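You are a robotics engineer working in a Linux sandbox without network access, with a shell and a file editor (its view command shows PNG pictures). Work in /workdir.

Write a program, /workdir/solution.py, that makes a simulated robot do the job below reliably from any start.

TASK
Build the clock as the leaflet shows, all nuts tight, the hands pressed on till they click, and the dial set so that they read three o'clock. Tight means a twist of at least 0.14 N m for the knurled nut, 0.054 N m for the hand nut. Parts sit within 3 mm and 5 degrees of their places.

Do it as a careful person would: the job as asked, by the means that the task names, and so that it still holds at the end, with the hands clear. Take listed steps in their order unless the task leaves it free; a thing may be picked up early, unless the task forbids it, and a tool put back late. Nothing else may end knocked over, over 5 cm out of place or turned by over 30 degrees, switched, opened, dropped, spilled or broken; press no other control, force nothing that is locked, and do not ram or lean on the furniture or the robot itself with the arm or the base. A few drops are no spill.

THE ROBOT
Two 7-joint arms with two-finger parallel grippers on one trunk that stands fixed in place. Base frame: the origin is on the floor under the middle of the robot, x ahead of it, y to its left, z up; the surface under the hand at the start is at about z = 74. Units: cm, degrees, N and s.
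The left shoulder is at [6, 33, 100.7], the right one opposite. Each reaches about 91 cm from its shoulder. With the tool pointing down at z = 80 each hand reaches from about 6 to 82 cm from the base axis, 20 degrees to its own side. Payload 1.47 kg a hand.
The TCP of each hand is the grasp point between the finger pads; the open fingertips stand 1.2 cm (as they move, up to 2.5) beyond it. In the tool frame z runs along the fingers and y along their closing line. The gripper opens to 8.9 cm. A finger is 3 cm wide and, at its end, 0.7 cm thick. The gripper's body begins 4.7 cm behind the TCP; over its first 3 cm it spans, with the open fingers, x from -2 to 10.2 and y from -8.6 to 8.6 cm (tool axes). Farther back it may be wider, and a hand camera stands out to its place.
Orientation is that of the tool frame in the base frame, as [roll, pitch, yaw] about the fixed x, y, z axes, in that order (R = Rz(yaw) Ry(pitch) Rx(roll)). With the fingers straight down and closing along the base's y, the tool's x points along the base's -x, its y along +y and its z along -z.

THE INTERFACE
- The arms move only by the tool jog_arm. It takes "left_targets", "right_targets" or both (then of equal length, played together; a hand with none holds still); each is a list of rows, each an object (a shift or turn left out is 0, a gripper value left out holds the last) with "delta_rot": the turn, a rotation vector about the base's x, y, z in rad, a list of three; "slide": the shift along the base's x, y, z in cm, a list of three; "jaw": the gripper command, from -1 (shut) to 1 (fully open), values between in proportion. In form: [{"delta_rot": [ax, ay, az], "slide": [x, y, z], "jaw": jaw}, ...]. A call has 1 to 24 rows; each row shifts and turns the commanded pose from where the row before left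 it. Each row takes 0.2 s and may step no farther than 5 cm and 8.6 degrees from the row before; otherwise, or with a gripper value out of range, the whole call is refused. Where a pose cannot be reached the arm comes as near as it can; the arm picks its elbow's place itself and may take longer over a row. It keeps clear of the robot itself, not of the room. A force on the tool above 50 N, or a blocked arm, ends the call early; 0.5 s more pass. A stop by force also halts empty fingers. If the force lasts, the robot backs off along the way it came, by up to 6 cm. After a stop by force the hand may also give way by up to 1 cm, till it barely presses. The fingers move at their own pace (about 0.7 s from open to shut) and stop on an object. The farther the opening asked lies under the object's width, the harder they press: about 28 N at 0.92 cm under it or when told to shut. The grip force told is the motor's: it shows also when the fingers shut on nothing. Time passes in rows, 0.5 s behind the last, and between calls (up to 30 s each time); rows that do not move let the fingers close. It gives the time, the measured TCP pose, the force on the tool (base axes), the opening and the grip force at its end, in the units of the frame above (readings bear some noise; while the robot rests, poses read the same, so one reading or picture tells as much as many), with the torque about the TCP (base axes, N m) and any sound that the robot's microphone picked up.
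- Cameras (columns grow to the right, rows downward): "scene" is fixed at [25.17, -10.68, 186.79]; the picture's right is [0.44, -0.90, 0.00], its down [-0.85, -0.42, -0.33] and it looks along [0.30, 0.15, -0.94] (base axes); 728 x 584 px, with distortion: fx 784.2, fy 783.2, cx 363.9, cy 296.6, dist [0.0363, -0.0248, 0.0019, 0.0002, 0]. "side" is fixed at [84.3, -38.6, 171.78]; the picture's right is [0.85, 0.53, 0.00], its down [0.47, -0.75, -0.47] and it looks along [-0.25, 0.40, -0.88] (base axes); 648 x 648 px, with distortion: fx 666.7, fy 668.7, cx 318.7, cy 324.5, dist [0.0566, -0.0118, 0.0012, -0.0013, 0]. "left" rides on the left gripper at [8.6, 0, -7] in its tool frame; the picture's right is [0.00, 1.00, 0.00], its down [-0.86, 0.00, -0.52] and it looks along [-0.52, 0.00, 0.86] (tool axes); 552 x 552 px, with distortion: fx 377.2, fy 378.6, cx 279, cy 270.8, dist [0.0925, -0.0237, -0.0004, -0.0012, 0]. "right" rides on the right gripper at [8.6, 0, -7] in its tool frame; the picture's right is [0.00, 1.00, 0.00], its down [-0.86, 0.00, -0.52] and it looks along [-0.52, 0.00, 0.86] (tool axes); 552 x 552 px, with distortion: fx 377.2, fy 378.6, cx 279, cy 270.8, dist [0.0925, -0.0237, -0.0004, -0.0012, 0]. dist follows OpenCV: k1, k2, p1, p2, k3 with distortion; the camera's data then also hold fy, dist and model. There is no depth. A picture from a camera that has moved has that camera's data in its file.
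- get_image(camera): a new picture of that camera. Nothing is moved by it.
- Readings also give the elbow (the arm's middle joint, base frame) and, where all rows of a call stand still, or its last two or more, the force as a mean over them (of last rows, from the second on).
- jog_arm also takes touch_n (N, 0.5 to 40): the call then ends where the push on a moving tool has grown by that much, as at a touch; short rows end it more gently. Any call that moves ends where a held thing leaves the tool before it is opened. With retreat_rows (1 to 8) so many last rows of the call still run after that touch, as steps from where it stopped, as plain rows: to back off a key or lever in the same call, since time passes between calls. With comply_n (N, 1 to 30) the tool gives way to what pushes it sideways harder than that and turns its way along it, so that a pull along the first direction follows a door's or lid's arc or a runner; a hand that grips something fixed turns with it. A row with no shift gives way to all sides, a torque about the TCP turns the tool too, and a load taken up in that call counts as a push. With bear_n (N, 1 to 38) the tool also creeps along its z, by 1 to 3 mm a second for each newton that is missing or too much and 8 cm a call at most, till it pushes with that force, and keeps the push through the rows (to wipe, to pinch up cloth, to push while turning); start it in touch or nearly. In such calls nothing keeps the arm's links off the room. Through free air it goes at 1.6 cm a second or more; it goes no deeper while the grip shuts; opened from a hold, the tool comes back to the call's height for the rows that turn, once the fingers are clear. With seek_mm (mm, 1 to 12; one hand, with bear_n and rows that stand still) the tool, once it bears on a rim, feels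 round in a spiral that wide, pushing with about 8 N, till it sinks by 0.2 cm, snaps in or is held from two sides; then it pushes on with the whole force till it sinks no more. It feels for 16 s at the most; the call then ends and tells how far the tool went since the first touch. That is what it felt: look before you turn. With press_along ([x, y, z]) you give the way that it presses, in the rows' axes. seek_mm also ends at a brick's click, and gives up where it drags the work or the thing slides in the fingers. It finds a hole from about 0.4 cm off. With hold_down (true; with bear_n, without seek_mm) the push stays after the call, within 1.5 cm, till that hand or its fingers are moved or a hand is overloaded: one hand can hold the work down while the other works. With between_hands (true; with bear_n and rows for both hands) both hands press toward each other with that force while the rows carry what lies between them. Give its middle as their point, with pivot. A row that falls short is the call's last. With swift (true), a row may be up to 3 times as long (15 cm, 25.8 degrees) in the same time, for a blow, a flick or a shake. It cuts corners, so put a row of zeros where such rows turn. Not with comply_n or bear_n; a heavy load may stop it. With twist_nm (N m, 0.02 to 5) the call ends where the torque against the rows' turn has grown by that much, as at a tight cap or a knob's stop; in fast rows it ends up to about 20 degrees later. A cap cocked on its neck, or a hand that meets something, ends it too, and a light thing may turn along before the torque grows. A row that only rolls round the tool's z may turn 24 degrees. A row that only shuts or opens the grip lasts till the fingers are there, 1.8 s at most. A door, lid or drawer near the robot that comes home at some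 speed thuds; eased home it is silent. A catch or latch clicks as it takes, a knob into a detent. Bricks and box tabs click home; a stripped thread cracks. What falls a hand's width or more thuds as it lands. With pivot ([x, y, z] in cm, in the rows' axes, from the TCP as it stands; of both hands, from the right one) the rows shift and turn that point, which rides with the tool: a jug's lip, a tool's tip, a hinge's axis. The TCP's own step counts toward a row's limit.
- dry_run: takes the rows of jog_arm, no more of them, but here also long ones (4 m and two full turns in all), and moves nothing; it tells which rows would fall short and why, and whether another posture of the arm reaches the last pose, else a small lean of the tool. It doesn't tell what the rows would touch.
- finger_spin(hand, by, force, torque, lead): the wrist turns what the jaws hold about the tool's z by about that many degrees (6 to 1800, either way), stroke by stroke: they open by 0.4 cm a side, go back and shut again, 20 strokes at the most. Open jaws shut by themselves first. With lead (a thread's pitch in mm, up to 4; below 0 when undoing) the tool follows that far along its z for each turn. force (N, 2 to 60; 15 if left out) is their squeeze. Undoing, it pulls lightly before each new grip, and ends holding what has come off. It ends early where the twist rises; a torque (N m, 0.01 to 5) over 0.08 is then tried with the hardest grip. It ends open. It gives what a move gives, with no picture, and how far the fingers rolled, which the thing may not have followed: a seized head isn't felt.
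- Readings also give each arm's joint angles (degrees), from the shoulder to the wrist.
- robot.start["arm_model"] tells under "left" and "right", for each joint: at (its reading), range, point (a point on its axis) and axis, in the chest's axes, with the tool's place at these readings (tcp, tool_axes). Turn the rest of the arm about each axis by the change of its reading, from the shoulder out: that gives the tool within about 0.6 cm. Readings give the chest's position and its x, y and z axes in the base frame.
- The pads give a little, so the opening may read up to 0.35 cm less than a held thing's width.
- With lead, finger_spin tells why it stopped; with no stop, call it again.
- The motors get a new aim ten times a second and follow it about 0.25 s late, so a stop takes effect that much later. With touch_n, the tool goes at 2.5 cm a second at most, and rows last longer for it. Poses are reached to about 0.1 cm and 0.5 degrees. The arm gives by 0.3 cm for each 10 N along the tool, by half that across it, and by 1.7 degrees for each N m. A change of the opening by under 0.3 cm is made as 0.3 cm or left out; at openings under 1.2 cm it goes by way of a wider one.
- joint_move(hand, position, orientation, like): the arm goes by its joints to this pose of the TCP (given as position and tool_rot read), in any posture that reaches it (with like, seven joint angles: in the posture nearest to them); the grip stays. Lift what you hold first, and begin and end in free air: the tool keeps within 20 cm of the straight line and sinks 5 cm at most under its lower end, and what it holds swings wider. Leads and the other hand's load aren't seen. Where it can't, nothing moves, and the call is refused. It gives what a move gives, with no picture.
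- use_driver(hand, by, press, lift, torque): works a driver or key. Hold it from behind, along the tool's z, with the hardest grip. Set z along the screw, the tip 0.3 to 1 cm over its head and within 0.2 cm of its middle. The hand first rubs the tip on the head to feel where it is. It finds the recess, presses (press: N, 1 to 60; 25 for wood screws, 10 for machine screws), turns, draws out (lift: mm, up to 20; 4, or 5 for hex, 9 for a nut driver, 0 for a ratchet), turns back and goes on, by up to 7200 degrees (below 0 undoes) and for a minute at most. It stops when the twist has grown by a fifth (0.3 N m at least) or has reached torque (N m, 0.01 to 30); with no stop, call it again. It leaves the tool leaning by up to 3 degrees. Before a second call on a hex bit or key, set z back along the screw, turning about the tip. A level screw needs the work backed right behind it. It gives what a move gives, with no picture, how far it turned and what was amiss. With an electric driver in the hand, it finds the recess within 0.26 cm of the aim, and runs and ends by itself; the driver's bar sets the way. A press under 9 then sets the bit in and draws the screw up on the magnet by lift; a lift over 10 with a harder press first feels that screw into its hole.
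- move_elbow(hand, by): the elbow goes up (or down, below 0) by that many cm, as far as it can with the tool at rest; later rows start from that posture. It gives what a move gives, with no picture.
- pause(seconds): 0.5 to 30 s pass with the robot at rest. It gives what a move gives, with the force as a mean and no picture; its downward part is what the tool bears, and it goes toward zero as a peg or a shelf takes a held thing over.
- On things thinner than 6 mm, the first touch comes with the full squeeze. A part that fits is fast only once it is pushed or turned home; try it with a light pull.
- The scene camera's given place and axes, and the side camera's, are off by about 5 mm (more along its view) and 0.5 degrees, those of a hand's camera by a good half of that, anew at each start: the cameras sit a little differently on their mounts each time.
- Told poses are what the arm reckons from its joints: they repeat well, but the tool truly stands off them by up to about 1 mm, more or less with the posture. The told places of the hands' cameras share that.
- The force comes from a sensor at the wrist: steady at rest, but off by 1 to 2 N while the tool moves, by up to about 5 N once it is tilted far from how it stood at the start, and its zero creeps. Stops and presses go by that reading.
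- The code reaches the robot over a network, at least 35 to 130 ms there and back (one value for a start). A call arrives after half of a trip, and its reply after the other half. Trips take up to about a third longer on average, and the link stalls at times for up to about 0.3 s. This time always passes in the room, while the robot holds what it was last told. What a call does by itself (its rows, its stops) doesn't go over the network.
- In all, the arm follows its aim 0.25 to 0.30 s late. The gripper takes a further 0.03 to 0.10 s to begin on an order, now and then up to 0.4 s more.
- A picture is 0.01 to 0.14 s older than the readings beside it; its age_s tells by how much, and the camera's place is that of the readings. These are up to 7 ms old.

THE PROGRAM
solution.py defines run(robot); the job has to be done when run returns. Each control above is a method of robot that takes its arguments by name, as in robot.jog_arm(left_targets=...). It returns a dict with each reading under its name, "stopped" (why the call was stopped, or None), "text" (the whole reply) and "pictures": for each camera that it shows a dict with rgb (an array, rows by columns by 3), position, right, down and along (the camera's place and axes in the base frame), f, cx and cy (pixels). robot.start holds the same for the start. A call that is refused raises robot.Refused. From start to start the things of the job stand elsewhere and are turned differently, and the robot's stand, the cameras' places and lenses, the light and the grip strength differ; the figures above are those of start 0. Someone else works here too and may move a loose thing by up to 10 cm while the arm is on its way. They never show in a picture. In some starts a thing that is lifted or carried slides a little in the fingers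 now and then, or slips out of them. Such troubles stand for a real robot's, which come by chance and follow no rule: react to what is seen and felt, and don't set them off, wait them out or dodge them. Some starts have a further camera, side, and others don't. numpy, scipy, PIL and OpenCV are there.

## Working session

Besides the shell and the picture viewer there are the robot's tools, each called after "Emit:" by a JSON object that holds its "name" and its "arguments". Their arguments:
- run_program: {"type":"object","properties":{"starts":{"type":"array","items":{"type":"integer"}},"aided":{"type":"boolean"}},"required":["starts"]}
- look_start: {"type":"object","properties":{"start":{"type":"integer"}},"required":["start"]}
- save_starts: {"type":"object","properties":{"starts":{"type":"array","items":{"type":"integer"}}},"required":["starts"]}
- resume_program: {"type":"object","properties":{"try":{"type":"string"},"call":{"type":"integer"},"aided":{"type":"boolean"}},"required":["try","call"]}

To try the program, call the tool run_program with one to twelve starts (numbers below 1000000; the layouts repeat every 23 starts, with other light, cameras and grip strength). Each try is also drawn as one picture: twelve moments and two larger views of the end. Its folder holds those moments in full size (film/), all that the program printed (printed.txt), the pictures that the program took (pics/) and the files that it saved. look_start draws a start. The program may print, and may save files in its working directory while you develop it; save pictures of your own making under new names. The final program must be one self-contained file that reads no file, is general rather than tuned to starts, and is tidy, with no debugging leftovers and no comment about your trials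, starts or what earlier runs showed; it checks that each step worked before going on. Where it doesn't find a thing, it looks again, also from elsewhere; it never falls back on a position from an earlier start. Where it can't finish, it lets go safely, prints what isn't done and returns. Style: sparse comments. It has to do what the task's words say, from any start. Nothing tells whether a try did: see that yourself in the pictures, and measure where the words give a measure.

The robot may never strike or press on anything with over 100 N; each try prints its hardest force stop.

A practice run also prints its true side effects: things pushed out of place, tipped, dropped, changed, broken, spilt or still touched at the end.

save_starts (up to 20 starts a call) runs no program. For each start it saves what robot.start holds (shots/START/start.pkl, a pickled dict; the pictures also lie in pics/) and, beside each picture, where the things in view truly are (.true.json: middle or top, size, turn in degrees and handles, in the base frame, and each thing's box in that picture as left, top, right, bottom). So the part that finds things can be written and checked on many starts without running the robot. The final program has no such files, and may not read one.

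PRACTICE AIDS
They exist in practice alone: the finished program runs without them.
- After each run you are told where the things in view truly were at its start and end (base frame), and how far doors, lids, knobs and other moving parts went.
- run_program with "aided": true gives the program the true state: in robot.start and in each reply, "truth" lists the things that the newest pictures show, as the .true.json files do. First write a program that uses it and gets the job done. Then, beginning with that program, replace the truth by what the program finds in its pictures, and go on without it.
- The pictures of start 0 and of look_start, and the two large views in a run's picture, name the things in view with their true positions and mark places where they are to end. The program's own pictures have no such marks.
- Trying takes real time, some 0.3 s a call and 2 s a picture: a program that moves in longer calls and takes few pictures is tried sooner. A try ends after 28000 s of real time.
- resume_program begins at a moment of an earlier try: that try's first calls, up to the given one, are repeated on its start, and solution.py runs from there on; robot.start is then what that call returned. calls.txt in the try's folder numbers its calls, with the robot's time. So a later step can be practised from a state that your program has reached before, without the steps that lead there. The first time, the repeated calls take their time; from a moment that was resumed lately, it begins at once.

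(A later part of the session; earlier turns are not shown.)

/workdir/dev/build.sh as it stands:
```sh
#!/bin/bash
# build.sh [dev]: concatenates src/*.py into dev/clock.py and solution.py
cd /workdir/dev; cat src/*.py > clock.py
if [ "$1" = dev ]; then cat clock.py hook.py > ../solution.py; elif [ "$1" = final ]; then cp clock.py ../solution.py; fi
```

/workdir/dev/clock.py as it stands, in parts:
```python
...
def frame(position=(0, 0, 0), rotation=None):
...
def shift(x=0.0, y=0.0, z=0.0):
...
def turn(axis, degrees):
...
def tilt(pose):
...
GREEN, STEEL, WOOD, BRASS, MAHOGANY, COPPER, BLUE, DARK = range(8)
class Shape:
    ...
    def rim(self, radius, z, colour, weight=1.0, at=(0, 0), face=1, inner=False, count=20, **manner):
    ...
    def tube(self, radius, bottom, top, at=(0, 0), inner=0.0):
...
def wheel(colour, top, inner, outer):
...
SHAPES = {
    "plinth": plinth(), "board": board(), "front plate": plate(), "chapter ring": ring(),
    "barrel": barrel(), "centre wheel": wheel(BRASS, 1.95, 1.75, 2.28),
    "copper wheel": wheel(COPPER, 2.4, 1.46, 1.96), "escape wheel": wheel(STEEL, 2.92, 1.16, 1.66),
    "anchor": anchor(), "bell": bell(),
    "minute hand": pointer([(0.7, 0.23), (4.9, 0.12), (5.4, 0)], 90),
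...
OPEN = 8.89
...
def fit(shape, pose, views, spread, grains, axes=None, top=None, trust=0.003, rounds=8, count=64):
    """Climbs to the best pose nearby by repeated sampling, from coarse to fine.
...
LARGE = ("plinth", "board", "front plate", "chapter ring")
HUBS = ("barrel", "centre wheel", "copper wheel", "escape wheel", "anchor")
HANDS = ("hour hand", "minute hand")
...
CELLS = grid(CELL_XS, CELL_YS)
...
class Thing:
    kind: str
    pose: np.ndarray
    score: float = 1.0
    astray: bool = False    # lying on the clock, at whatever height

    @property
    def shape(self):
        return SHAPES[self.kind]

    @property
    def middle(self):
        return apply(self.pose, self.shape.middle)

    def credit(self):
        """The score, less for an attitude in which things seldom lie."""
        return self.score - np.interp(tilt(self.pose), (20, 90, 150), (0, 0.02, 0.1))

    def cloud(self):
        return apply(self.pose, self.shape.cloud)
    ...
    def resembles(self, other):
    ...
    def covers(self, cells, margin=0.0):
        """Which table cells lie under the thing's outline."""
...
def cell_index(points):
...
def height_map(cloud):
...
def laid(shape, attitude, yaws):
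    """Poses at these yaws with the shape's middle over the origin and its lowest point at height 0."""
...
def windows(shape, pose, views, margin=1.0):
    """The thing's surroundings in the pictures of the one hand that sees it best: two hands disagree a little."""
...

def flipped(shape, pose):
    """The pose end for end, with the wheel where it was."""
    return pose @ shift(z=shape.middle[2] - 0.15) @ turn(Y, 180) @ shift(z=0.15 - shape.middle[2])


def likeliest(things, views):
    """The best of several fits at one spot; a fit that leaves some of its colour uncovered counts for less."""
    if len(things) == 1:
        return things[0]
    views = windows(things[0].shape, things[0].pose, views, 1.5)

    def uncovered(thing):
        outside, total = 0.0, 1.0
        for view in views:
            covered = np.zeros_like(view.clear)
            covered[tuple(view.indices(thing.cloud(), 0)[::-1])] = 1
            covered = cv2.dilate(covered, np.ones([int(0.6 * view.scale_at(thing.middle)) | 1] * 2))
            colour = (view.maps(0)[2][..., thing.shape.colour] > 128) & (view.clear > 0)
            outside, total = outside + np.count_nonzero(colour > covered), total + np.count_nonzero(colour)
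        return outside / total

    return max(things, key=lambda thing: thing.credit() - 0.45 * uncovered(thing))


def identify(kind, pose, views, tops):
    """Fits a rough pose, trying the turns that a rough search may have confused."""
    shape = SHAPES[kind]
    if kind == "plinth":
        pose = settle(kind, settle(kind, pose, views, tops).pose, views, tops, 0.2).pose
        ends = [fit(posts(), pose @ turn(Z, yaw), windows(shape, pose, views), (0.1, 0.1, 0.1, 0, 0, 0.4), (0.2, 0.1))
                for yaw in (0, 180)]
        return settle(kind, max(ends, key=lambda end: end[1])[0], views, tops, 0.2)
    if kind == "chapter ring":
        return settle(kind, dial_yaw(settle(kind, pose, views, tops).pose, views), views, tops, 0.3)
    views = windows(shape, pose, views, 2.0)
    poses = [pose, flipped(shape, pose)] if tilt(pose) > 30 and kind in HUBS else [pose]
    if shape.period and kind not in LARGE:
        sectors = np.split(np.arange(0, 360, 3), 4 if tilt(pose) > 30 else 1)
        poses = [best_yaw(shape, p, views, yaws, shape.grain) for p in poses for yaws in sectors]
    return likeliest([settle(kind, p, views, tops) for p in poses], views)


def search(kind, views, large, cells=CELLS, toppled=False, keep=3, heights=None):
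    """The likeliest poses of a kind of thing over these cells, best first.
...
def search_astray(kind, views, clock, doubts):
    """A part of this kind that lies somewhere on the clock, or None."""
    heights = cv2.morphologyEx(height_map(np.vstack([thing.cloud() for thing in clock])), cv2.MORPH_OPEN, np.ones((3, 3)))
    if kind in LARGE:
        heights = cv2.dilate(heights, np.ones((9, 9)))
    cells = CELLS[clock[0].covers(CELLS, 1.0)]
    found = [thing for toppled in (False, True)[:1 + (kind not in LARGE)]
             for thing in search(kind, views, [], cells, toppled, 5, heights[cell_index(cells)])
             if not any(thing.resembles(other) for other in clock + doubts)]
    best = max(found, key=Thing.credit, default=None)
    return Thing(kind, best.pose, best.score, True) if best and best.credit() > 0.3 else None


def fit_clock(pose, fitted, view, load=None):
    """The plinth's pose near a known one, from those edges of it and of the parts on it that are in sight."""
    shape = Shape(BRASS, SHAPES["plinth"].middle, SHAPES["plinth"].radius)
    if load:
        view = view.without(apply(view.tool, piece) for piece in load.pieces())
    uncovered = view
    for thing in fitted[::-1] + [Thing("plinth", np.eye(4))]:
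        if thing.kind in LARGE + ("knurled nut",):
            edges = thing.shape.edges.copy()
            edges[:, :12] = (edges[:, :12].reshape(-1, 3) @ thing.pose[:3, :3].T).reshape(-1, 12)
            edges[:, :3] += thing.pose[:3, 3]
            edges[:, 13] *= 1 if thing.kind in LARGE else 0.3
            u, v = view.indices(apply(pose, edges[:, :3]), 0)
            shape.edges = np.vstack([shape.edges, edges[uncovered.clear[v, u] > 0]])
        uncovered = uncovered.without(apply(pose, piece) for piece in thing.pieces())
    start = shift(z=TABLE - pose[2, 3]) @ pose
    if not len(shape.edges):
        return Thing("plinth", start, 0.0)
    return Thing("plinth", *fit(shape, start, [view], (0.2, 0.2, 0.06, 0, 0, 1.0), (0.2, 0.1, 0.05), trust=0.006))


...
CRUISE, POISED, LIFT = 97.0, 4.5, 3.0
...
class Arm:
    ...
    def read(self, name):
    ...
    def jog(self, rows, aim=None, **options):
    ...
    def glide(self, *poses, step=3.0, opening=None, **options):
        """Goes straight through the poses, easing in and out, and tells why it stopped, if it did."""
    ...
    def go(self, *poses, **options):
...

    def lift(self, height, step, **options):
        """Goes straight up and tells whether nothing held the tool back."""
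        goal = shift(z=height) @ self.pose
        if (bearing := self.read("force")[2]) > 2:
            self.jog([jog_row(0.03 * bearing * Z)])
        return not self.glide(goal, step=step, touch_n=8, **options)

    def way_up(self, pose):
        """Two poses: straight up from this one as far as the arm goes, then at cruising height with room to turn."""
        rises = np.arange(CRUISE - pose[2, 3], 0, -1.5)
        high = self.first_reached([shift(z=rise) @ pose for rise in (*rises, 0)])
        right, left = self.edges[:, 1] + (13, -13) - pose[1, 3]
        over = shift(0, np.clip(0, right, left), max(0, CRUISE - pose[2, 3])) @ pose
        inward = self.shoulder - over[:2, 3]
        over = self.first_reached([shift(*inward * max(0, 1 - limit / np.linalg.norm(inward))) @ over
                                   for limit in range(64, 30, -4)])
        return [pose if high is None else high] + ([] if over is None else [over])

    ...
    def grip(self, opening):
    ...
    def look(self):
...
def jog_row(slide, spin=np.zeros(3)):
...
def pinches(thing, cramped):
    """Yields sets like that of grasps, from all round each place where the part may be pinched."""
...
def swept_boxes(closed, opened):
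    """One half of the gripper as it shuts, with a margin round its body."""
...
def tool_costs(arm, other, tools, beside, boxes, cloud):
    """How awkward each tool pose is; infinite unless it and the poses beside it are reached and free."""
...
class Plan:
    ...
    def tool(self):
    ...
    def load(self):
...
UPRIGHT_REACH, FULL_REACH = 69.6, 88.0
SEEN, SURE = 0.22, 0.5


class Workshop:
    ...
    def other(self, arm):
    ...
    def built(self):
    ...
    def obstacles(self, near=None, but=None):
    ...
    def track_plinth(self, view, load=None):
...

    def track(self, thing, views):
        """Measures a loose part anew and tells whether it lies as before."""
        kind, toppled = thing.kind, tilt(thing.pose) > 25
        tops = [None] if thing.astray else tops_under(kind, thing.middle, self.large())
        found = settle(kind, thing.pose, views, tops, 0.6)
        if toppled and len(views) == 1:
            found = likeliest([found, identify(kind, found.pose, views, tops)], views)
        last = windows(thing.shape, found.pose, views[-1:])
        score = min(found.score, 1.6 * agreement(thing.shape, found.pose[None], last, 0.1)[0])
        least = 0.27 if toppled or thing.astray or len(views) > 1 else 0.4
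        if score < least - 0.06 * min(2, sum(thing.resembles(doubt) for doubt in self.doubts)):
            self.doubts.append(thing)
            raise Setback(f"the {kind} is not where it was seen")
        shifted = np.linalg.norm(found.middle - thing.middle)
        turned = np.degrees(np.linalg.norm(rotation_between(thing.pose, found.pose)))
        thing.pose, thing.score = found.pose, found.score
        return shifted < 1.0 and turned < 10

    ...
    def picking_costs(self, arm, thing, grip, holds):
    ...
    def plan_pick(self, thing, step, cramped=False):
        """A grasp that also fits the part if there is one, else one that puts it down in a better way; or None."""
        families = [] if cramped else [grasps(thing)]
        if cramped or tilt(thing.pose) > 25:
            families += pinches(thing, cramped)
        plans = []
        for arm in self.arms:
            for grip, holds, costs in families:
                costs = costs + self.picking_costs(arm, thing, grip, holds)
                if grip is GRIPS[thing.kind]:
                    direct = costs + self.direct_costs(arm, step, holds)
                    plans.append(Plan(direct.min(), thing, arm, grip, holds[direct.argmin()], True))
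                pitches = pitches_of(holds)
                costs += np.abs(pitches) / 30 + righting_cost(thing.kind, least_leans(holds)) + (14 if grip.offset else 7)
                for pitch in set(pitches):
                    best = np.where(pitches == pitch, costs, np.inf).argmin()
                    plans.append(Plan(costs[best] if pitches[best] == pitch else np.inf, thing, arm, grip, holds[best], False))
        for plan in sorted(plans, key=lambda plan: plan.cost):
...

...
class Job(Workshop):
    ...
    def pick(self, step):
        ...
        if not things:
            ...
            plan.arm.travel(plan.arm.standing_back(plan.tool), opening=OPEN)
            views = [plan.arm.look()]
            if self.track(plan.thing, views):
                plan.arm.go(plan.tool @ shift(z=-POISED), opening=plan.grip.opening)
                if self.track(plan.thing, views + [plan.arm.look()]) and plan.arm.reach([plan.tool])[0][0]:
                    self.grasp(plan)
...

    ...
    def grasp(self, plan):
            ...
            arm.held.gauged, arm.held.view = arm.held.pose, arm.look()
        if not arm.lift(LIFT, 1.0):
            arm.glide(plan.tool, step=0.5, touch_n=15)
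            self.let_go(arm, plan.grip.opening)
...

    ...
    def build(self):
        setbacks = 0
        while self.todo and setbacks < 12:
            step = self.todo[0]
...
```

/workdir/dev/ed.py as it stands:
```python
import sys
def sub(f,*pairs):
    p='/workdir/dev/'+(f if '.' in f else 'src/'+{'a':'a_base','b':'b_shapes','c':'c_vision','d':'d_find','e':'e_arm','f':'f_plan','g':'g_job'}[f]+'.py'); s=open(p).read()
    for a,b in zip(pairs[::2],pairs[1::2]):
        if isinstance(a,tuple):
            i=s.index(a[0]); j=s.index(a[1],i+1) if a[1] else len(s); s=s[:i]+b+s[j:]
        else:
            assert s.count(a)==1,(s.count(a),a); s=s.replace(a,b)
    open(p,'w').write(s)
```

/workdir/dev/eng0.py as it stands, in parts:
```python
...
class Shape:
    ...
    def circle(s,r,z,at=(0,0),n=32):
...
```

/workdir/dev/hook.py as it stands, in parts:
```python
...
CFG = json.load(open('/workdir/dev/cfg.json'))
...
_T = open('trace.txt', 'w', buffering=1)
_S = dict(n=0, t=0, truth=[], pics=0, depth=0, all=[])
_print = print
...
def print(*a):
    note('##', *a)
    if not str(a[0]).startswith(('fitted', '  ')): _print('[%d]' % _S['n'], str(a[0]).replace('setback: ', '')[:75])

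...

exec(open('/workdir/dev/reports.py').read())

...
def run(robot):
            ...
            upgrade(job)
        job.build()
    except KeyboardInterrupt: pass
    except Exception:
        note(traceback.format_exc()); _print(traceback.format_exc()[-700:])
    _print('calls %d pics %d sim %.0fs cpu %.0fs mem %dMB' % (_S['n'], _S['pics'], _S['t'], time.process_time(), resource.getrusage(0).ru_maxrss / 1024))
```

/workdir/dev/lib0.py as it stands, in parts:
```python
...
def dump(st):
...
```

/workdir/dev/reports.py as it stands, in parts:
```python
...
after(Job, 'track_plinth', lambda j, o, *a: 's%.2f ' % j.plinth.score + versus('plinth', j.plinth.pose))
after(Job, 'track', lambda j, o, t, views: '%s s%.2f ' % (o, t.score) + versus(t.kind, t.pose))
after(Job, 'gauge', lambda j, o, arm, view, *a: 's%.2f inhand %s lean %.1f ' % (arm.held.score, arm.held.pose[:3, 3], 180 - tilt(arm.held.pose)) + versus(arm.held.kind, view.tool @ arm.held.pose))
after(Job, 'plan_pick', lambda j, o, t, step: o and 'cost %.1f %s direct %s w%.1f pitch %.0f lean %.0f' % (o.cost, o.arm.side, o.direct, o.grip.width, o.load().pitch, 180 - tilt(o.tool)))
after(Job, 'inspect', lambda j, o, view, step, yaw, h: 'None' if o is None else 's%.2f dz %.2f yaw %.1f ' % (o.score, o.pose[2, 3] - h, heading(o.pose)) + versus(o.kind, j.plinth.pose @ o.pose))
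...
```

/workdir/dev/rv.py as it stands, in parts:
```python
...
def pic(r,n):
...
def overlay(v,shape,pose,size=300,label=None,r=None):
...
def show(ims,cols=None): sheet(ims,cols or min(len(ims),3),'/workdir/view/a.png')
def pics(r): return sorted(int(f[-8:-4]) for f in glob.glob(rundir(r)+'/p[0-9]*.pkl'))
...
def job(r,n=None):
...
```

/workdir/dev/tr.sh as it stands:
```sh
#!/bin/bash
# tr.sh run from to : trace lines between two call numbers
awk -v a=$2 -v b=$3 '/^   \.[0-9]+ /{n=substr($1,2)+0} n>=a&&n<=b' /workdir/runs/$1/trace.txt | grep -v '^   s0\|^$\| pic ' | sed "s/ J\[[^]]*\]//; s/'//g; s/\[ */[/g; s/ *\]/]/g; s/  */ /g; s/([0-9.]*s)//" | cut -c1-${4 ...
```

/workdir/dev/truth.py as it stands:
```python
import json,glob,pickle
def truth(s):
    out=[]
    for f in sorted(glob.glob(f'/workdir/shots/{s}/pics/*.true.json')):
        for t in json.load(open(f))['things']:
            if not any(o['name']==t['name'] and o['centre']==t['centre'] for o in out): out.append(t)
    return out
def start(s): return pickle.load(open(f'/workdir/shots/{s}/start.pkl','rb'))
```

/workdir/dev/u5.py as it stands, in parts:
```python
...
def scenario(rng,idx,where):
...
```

```bash
cd /workdir/dev; export OMP_NUM_THREADS=1; cat > u6.py <<'E'
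from u5 import *
rng=np.random.default_rng(int(sys.argv[1])); ims=[]
for idx in (6,11,12,13):
    for i in range(12):
        J,st,t,c=scenario(rng,idx,'side'); p=J.plan_pick(t,st)
        if p: continue
        n=[int(np.isfinite(J.picking_costs(a,t,g,h)).sum()) for a in J.arms for g,h,_ in pinches(t,True)]
        print(st.kind,round(tilt(t.pose)),c,t.middle,n)
        cl=J.obstacles(t.middle,but=t); im=np.zeros((300,300,3),np.uint8)
        for P,col in ((cl[np.argsort(cl[:,2])],None),(t.cloud(),(255,0,0))):
            for q in P:
                u=150-(q[:2]-t.middle[:2])*12; cv2.circle(im,(int(u[1]),int(u[0])),1,col or (60,int(min(255,60+(q[2]-74)*24)),255),-1)
        ims.append(im)
show(ims,4)
E
python3 u6.py 2
```

```text
hour hand 180 [-9.75  8.33] [71.05 18.38 74.41] [0, 0, 0, 0, 0, 0]
hour hand 180 [12.84 -1.21] [ 38.59 -16.83  74.44] [0, 0, 0, 0, 0, 0]
hour hand 180 [-12.87  -7.28] [55.28 16.45 74.45] [0, 0, 0, 0, 0, 0]
minute hand 180 [12.93 -3.7 ] [53.58 -6.59 74.45] [0, 0, 0, 0, 0, 0]
minute hand 180 [-5.12 -8.37] [53.97  2.37 74.42] [0, 0, 0, 0, 0, 0]
minute hand 0 [-12.72   5.72] [62.59 18.17 74.45] [0, 0, 0, 0, 0, 0]
minute hand 180 [-7.09  8.45] [49.91  2.2  74.44] [0, 0, 0, 0, 0, 0]
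hand nut 90 [-12.94  -3.39] [59.32 21.53 74.76] [0, 0, 0, 0]
hand nut 90 [-13.14  -0.86] [77.14 -3.41 74.8 ] [0, 0, 0, 0]
```

View /workdir/view/a.png

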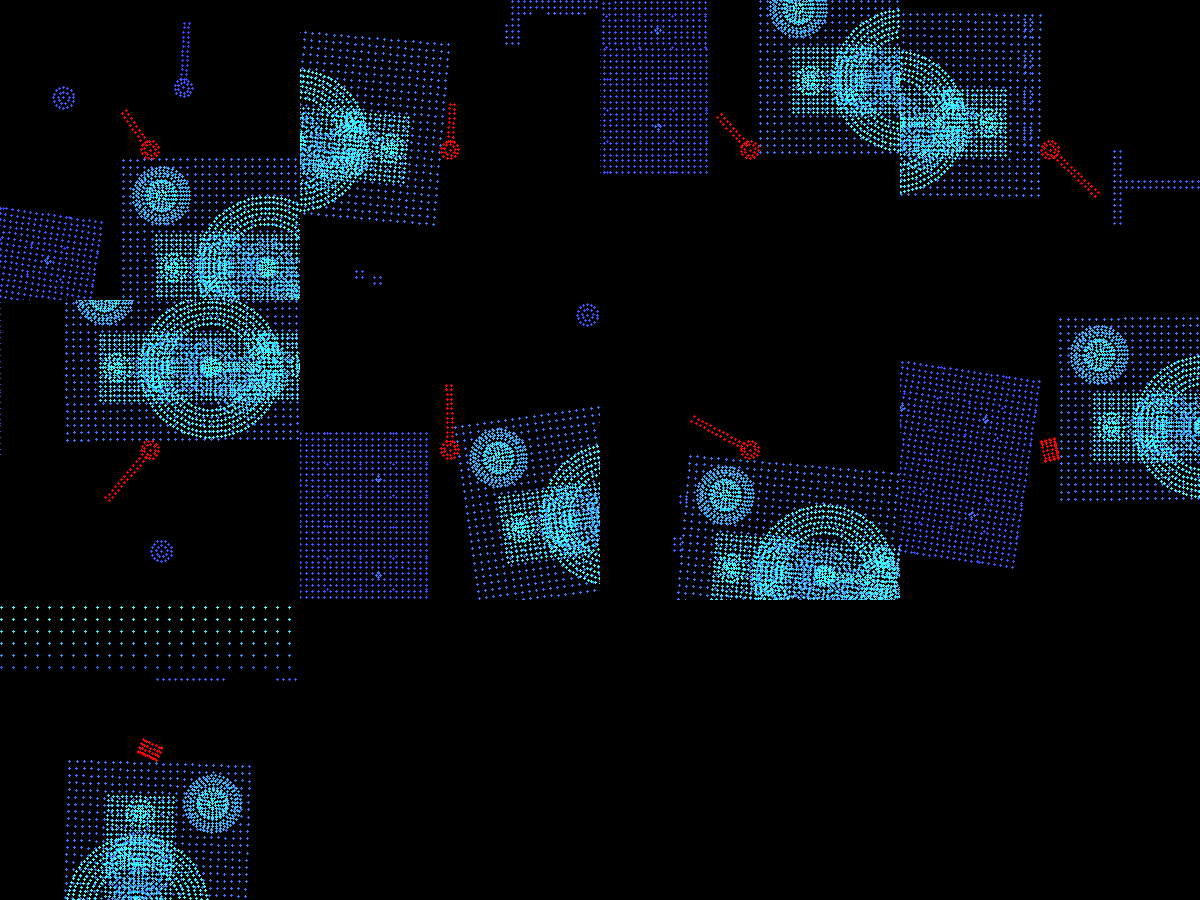

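```bash
cd /workdir/dev; export OMP_NUM_THREADS=1; cat > /tmp/e.py <<'E'
from ed import sub
sub('d',
"        return self.score - np.interp(tilt(self.pose), (20, 90, 150), (0, 0.02, 0.1))","        return self.score - np.interp(tilt(self.pose), (20, 90, 150), (0, 0.02, 0.04 if self.kind in HANDS else 0.1))",
('def flipped','def likeliest'),'''def flipped(kind, pose):
    """The pose end for end, with a wheel's disc or a hand's boss where it was."""
    height = SHAPES[kind].middle[2] - 0.15 * (kind in HUBS)
    return pose @ shift(z=height) @ turn(Y, 180) @ shift(z=-height)


''',
"    poses = [pose, flipped(shape, pose)] if tilt(pose) > 30 and kind in HUBS else [pose]","    poses = [pose, flipped(kind, pose)] if kind in HANDS or kind in HUBS and tilt(pose) > 30 else [pose]",
"4 if tilt(pose) > 30 else 1","4 if 30 < tilt(pose) < 165 else 1",
"    def credit(self):",'''    @property
    def puzzling(self):
        """Whether it takes views from two sides to tell which way round the thing lies."""
        return self.kind in HANDS or self.kind not in LARGE and tilt(self.pose) > 25

    def credit(self):''')
sub('e',
('    def lift(self','    def way_up'),'''    def lift(self, height, step, way=Z, **options):
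        """Goes straight up, or the given way, and tells whether nothing held the tool back."""
        goal = frame(height * way) @ self.pose
        if (bearing := self.read("force")[2]) > 2:
            self.jog([jog_row(0.03 * bearing * Z)])
        return not self.glide(goal, step=step, touch_n=8, **options)

''')
sub('g',
'''    def track(self, thing, views):
        """Measures a loose part anew and tells whether it lies as before."""''','''    def close_views(self, arm, thing):
        """A picture from where the hand stands; of a puzzling thing, before it one with the hand rolled aside."""
        views, start = [], arm.pose
        if thing.puzzling:
            sides = [np.array([start @ turn(Z, roll) for roll in range(way, 10 * way, way)]) for way in (10, -10)]
            boxes, cloud = swept_boxes(OPEN, OPEN), self.obstacles(thing.middle)
            free = [poses[np.isfinite(tool_costs(arm, self.other(arm), poses, [], boxes, cloud).cumsum())] for poses in sides]
            for pose in max(free, key=len)[-1:]:
                arm.go(pose)
                views.append(arm.look())
                arm.go(start)
        return views + [arm.look()]

    def track(self, thing, views, first):
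        """Measures a loose part anew and tells whether it lies as before."""''',
"        if toppled and len(views) == 1:","        if first and thing.puzzling:",
"thing.astray or len(views) > 1 else 0.4","thing.astray or not first else 0.4",
"            views = [plan.arm.look()]\n            if self.track(plan.thing, views):","            views = self.close_views(plan.arm, plan.thing)\n            if self.track(plan.thing, views, True):",
"views + [plan.arm.look()]) and","views + [plan.arm.look()], False) and",
"        if not arm.lift(LIFT, 1.0):\n","""        # On the clock, other parts may overhang the fingers.
        way = Z / 8 - plan.tool[:3, 2] if thing.astray and plan.tool[2, 2] > -0.95 else Z
        if not arm.lift(LIFT if way is Z else POISED + 1, 1.0, way):
""")
sub('reports.py',"lambda j, o, t, views:","lambda j, o, t, views, first:","lambda j, o, t, step: o and 'cost %.1f %s direct %s w%.1f pitch %.0f lean %.0f' % (o.cost, o.arm.side, o.direct, o.grip.width,","lambda j, o, t, step, *a: o and 'cost %.1f %s direct %s w%.1f+%.1f pitch %.0f lean %.0f' % (o.cost, o.arm.side, o.direct, o.grip.width, o.grip.slack,")
E
PYTHONPATH=. python3 /tmp/e.py; ./build.sh; grep -n "search_clock" /workdir/runs/025_start114/trace.txt | head -3;  ./tr.sh 025_start114 111 118
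cat > u7.py <<'E'
from rv import *
r='025_start114'; V=[pic(r,n) for n in pics(r) if 113<=n<=119]; print(len(V)); t=[t for t in V[0].T if t['kind']=='barrel'][0]; print(t)
sh=SHAPES['barrel']; best=[]
for yaw in range(0,360,20):
    P=frame([*t['centre'][:2],76.45])@laid(sh,turn(Y,120),[yaw])[0]; W=windows(sh,P,V,2)
    p,s=fit(sh,P,W,(.7,.7,0,5,5,10),(.4,.2,.1),top=76.45); best.append((s,p))
best.sort(key=lambda b:-b[0]); print([(round(s,2),round(tilt(p)),p[:2,2].round(1)) for s,p in best[:6]])
s,p=best[0]; show([overlay(v,sh,p,440) for v in V])
E
python3 u7.py
```

```text
120:search_clock(4.7s): None
191:search_clock(4.8s): None
275:search_clock(4.8s): None
 .111 177s joint r0 p[62.26 -46.99 99.53] F[-0.2 0.2 -0.2] w8.88 
 .113 180s joint r0 p[38.31 -46.95 99.58] F[0. 0.3 -0.1] w8.88 
survey: 
 .114 200s joint l0 p[56.7 13.22 95.52] F[-0.9 -1.1 0.8] w8.88 
track_plinth: s0.64 plinth at [58.63 4.8 73.95] y-82 t0 | err [0.03 0.1 0.] y-0.2 true tilt 0 foot 74.0
 .116 202s joint l0 p[48.83 4.05 95.52] F[-0.9 -1.1 0.8] w8.88 
track_plinth: s0.64 plinth at [58.62 4.86 74.03] y-82 t0 | err [0.02 0.16 0.08] y-0.2 true tilt 0 foot 74.0
 .118 203s joint l0 p[58.97 -2.59 95.58] F[-1. -1.1 1.] w8.88 
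3
{'name': 'spring barrel', 'centre': [57.6, 8.8, 78.1], 'size': [5.3, 5.3, 4.2], 'yaw': 103.0, 'tilt': 120, 'foot_top_z': [73.7, 82.4], 'kind': 'barrel'}
[(0.23, 124, array([-0.8,  0.2])), (0.23, 124, array([-0.8,  0.2])), (0.23, 124, array([-0.8,  0.2])), (0.21, 123, array([-0.7,  0.4])), (0.21, 124, array([-0.7,  0.4])), (0.11, 116, array([ 0.7, -0.5]))]
```

View /workdir/view/a.png

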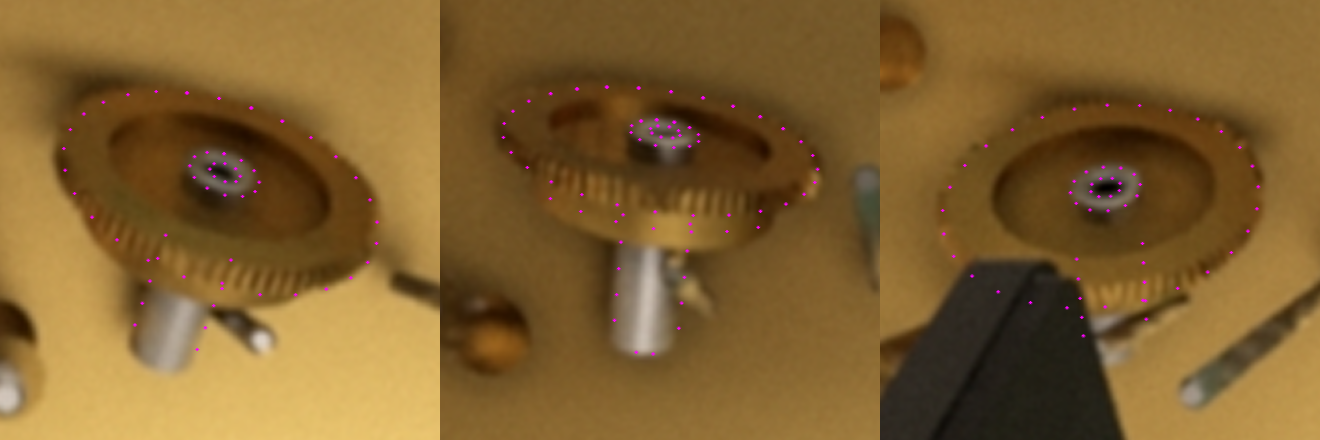

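```bash
cd /workdir/dev; export OMP_NUM_THREADS=1; cat > /tmp/e.py <<'E'
from ed import sub
sub('b',"    shape.rim(2.79, 0.28, BRASS, 2.0, face=-1, count=28, shading=0.2, sideways=True)\n    shape.tube(2.72, 0.28, 0.6, inner=2.2)\n",
"    shape.rim(2.79, 0.1, BRASS, 2.0, face=-1, count=28, shading=0.2, sideways=True)\n    shape.rim(1.92, 0.03, BRASS, 1.5, face=-1, inner=True, count=24, shading=1)\n    shape.tube(2.72, 0.1, 0.6, inner=2.2)\n")
sub('f','[(5.44, 0.43), (4.3, 1.0)','[(5.44, 0.35), (4.3, 1.0)','[(1.12, 0.84, 1.9)]','[(1.38, 0.7, 1.9)]')
E
PYTHONPATH=. python3 /tmp/e.py; ./build.sh; cat > clocks.py <<'E'
from rv import *
import re
def clocks(pattern):
    for d in sorted(glob.glob('/workdir/runs/'+pattern)):
        r=os.path.basename(d); last=[]; seen=set()
        if not os.path.exists(d+'/trace.txt'): continue
        for l in open(d+'/trace.txt'):
            if m:=re.match(r'   \.(\d+) pic',l): last.append(int(m[1]))
            if m:=re.match(r'=== (.*?) \(call (\d+)',l): kind,n0=m[1],int(m[2])
            if l.startswith('search_clock'):
                J=job(r,n0); v=pic(r,last[-1]); T=[t for n in last[-3:] for t in pic(r,n).T]
                on=[t for t in T if t['kind']==kind and t['centre'][2]>76.6]
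                on=[t for t in on if not any(np.linalg.norm(b.middle[:2]-t['centre'][:2])<1.5 and b.kind==kind for b in J.built())]
                key=(kind,len(J.todo),on and tuple(np.round(on[0]['centre'])))
                if str(key) in seen: continue
                seen.add(str(key)); yield r,kind,n0,last[-3:],on[:1],l.strip()
if __name__=='__main__':
    L=list(clocks('0[12]*')); pickle.dump(L,open('clocks.pkl','wb'))
    for r,k,n0,N,on,l in L: print(r,k,N[0],on and (on[0]['centre'],on[0]['tilt']),l.split('): ')[1][:5])
E
python3 clocks.py
```

```text
019_start53 hour hand 561 ([64.4, -13.1, 83.0], 0) s0.64
019_start72 hour hand 522 ([60.6, -4.3, 83.0], 0) s0.61
024_start86 hand nut 502 ([59.6, -9.3, 85.6], 0) s0.34
024_start90 chapter ring 445 ([54.5, -10.8, 82.3], 18) s0.82
024_start90 chapter ring 552 [] None
025_start100 barrel 71 ([56.6, 5.7, 76.9], 83) None
025_start100 anchor 258 [] None
025_start100 hour hand 631 [] None
025_start102 centre wheel 172 [] s0.40
025_start104 copper wheel 203 ([60.2, -1.1, 78.1], 59) s0.33
025_start104 anchor 337 [] None
025_start104 bell 583 [] None
025_start104 hand nut 891 ([49.7, 0.0, 81.9], 12) s0.62
025_start114 barrel 71 ([57.6, 8.8, 78.1], 120) None
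025_start92 copper wheel 204 [] None
025_start92 escape wheel 276 [] s0.36
025_start92 front plate 451 ([61.4, 3.3, 77.3], 0) s0.54
025_start92 knurled nut 523 [] None
025_start92 knurled nut 599 [] None
025_start92 knurled nut 707 [] None
025_start92 minute hand 1158 ([57.9, 6.5, 84.0], 180) s0.34
025_start92 minute hand 1513 ([58.0, 6.6, 84.0], 180) s0.35
025_start94 centre wheel 95 ([63.6, 24.7, 77.1], 0) s0.36
025_start94 anchor 269 [] s0.35
025_start95 escape wheel 243 [] s0.32
025_start97 centre wheel 139 [] s0.34
025_start97 copper wheel 210 [] None
025_start97 escape wheel 283 [] s0.32
025_start97 bell 567 [] None
025_start97 knurled nut 679 ([66.3, 13.3, 77.1], 0) s0.56
```

```bash
cd /workdir/dev; export OMP_NUM_THREADS=1; cat > u8.py <<'E'
from rv import *
import clock as C
L=pickle.load(open('clocks.pkl','rb')); base={k:s.edges.copy() for k,s in SHAPES.items()}
def variant(kind,m):
    s=SHAPES[kind]; e=base[kind].copy(); b=e[:,12]==BRASS
    if m=='B': e[b,14]=1
    if m in 'CD': e[b,12]=DARK; e[b,14]=np.maximum(e[b,14],.5 if m=='C' else .75)
    s.edges=e; s.__dict__.pop('few_edges',None)
part=int(sys.argv[1])
for r,k,n0,N,on,l in [x for x in L if SHAPES[x[1]].colour==BRASS and x[1] not in LARGE][part::2]:
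    J=job(r,n0); V=[pic(r,n) for n in N]
    for v in V: J.track_plinth(v)
    clock=[J.plinth]+J.built(); o=''
    heights=cv2.morphologyEx(height_map(np.vstack([t.cloud() for t in clock])),cv2.MORPH_OPEN,np.ones((3,3))); cells=CELLS[clock[0].covers(CELLS,1.0)]
    T=[t['centre'] for v in V for t in v.T if t['kind']==k]; tree=cKDTree(np.vstack([c[c[:,2]>76.7] for c in [t.cloud() for t in clock]]))
    for m in 'ABCD':
        variant(k,m); F=[t for tp in (False,True) for t in search(k,V,[],cells,tp,5,heights[cell_index(cells)]) if not any(t.resembles(x) for x in clock)]
        real=lambda t:any(np.linalg.norm(t.middle-c)<1.6 for c in T)
        a=max([t for t in F if real(t)],key=Thing.credit,default=None); b=max([t for t in F if not real(t)],key=Thing.credit,default=None)
        f=lambda t:'%.2f t%3.0f x%.2f'%(t.credit(),tilt(t.pose),np.mean(tree.query(t.cloud())[0]<.25)) if t else '      -        '
        o+=' |%s %s / %s'%(m,f(a),f(b))
    print(r[9:].ljust(3),k[:6],str(on and on[0]['tilt']).ljust(3),o,flush=True)
E
(python3 u8.py 0 > o1.txt 2>&1 & python3 u8.py 1 > o2.txt 2>&1; wait); cat o1.txt o2.txt
```

```text
100 barrel 83   |A       -         / 0.28 t108 x0.01 |B       -         / 0.44 t110 x0.00 |C       -         / 0.45 t 73 x0.00 |D       -         / 0.43 t 72 x0.00
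114 barrel 120  |A 0.28 t121 x0.01 / 0.20 t113 x0.00 |B 0.37 t121 x0.00 / 0.43 t 99 x0.00 |C 0.31 t121 x0.01 / 0.40 t 82 x0.00 |D 0.34 t121 x0.01 / 0.45 t 82 x0.00
92  knurle []   |A       -         / 0.24 t 55 x0.17 |B       -         / 0.52 t 80 x0.00 |C       -         / 0.32 t 76 x0.00 |D       -         / 0.40 t 79 x0.00
94  centre 0    |A       -         / 0.36 t  0 x0.44 |B       -         / 0.46 t  0 x0.44 |C       -         / 0.41 t  5 x0.44 |D       -         / 0.42 t  0 x0.44
97  knurle 0    |A 0.57 t  0 x0.00 / 0.31 t 85 x0.06 |B 0.81 t  0 x0.00 / 0.54 t 80 x0.00 |C 0.39 t  0 x0.00 / 0.33 t 62 x0.00 |D 0.60 t  0 x0.00 / 0.43 t 79 x0.00
102 centre []   |A       -         / 0.40 t  0 x0.44 |B       -         / 0.49 t  0 x0.44 |C 0.17 t 29 x0.00 / 0.41 t  0 x0.44 |D       -         / 0.45 t  0 x0.44
92  knurle []   |A       -         / 0.29 t 73 x0.00 |B       -         / 0.52 t 79 x0.00 |C       -         / 0.34 t 77 x0.00 |D       -         / 0.41 t 79 x0.00
92  knurle []   |A       -         / 0.21 t 90 x0.07 |B       -         / 0.50 t 80 x0.00 |C       -         / 0.36 t 73 x0.00 |D       -         / 0.43 t 73 x0.00
97  centre []   |A       -         / 0.34 t  0 x0.44 |B       -         / 0.47 t  4 x0.49 |C       -         / 0.36 t  0 x0.44 |D       -         / 0.39 t  0 x0.44
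```

```bash
cd /workdir/dev; export OMP_NUM_THREADS=1; cat > /tmp/e.py <<'E'
from ed import sub
sub('d',
("    heights = cv2.morphologyEx(height_map(np.vstack([thing.cloud()","def fit_clock"),'''    heights = cv2.morphologyEx(height_map(np.vstack([thing.cloud() for thing in clock])), cv2.MORPH_OPEN, np.ones((3, 3)))
    if kind in LARGE:
        heights = cv2.dilate(heights, np.ones((9, 9)))
    cells = CELLS[clock[0].covers(CELLS, 1.0)]
    wheels = [cKDTree(thing.cloud()) for thing in clock if thing.kind in HUBS]
    found = [thing for toppled in (False, True)[:1 + (kind not in LARGE)]
             for thing in search(kind, views, [], cells, toppled, 5, heights[cell_index(cells)])
             if not any(thing.resembles(other) for other in clock + doubts)
             and all(np.mean(wheel.query(thing.cloud())[0] < 0.25) < 0.33 for wheel in wheels)]
    best = max(found, key=Thing.credit, default=None)
    return Thing(kind, best.pose, best.score, True) if best and best.credit() > 0.24 else None


''')
sub('g',
"                for pitch in set(pitches):\n","                for pitch in set(pitches[np.isfinite(costs)]):\n",
"Plan(costs[best] if pitches[best] == pitch else np.inf, thing","Plan(costs[best], thing",
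"SEEN, SURE = 0.22, 0.5\n","SEEN, SURE = 0.22, 0.5\nTRIES = 12\n","setbacks < 12","setbacks < TRIES")
sub('hook.py',"        job.build()\n","""        job.build()
        while CFG.get('skip') and job.todo and job.todo[0].kind != 'front plate':
            print('SKIP', job.todo.pop(0).kind); job.brought = False
            if job.todo: job.build()
""","_S = dict(n=0,","TRIES = CFG.get('skip') or TRIES\n_S = dict(n=0,",
"    if not str(a[0]).startswith(('fitted', '  ')): _print('[%d]' % _S['n'], str(a[0]).replace('setback: ', '')[:75])",
"    if not str(a[0]).startswith(('fitted', '  ', 'setback')): _print('[%d]' % _S['n'], ' '.join(map(str, a))[:40])")
E
PYTHONPATH=. python3 /tmp/e.py; ./build.sh; (python3 t5.py 0 1 2 3 4 5 6 7 8 9 10 > o1.txt 2>&1 & python3 t5.py 11 12 13 14 17 18 19 20 21 22 > o2.txt 2>&1; wait); cat o1.txt o2.txt
```

```text
0 [57.  6.] 6s knurut R0/7.2> L0/1.4
1 [63.  4.] 7s knurut R10/7.9> L0/1.6; hournd L0/5.6; minund none; handut L20/8.5> L0/0.8
2 [58.  3.] 7s knurut R0/7.3> L0/1.9
3 [62. -3.] 7s knurut R70/11.6> L0/1.1; minund L10/8.9> L0/1.0
4 [64. -2.] 8s anchor R10/5.2; hournd L10/8.6> L0/1.0; handut R10/7.9> L0/0.8
5 [63.  9.] 8s centel L50/11.2> L0/1.3; hournd L10/8.3> L0/1.3; minund L0/5.1
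6 [46.  7.] 7s hournd L10/8.7> L0/1.0; minund L10/8.4> L0/0.8
7 [ 65. -11.] 10s coppel L0/7.2> R0/2.7; escael L0/7.2> R0/2.8; anchor L0/7.3> R0/3.7; knurut R20/8.6> L0/0.4; knurut L60/12.0> L0/0.8; hournd L-10/8.2> R0/1.0
8 [38. -5.] 6s escael L30/9.2> L0/2.7
9 [ 58. -11.] 6s knurut R0/5.8
10 [57. -6.] 6s bellll L20/8.7> R0/1.6
11 [64. -4.] 13s coppel R-40/11.0> L0/2.6; anchor L10/6.6; knurut R0/7.2> L0/7.2> L0/7.2> L0/7.2> STUCK; bellll L40/10.9> R0/1.8; hournd L10/8.4> L0/1.2
12 [56.  1.] 6s 
13 [62. -9.] 6s coppel L-10/7.9; anchor R-10/6.7
14 [56. -1.] 7s barrel L20/8.5> L10/2.1; anchor Lw-90/28.4>t48 Lw70/13.1> R0/2.6
17 [61. -8.] 6s anchor L-10/8.4> R0/3.2
18 [37. -4.] 7s knurut R10/8.1> L0/0.4; knurut NOPLAN([ 93. -20.  75.])
19 [55.  9.] 7s anchor L10/5.9; fronte R30/8.7> R0/0.8
20 [41. -4.] 7s bellll L30/9.3> R0/1.5
21 [54. -9.] 7s barrel L30/9.2> L10/2.3; centel L20/9.2> L0/1.3; fronte R0/5.1; knurut R70/11.5> R0/0.8; minund L0/5.3
22 [59.  5.] 6s knurut R0/7.2> L0/1.5; handut L0/6.0
```

```bash
cd /workdir/dev; echo '{"nospin": true, "drop": 0.8, "skip": 7}' > cfg.json; ./build.sh dev; python3 -c "import ast;ast.parse(open('/workdir/solution.py').read())"; df -h /workdir | tail -1; du -sh /workdir/runs
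```

```text
/dev/vda        252G  8.1G   74G  10% /
6.3G	/workdir/runs
```

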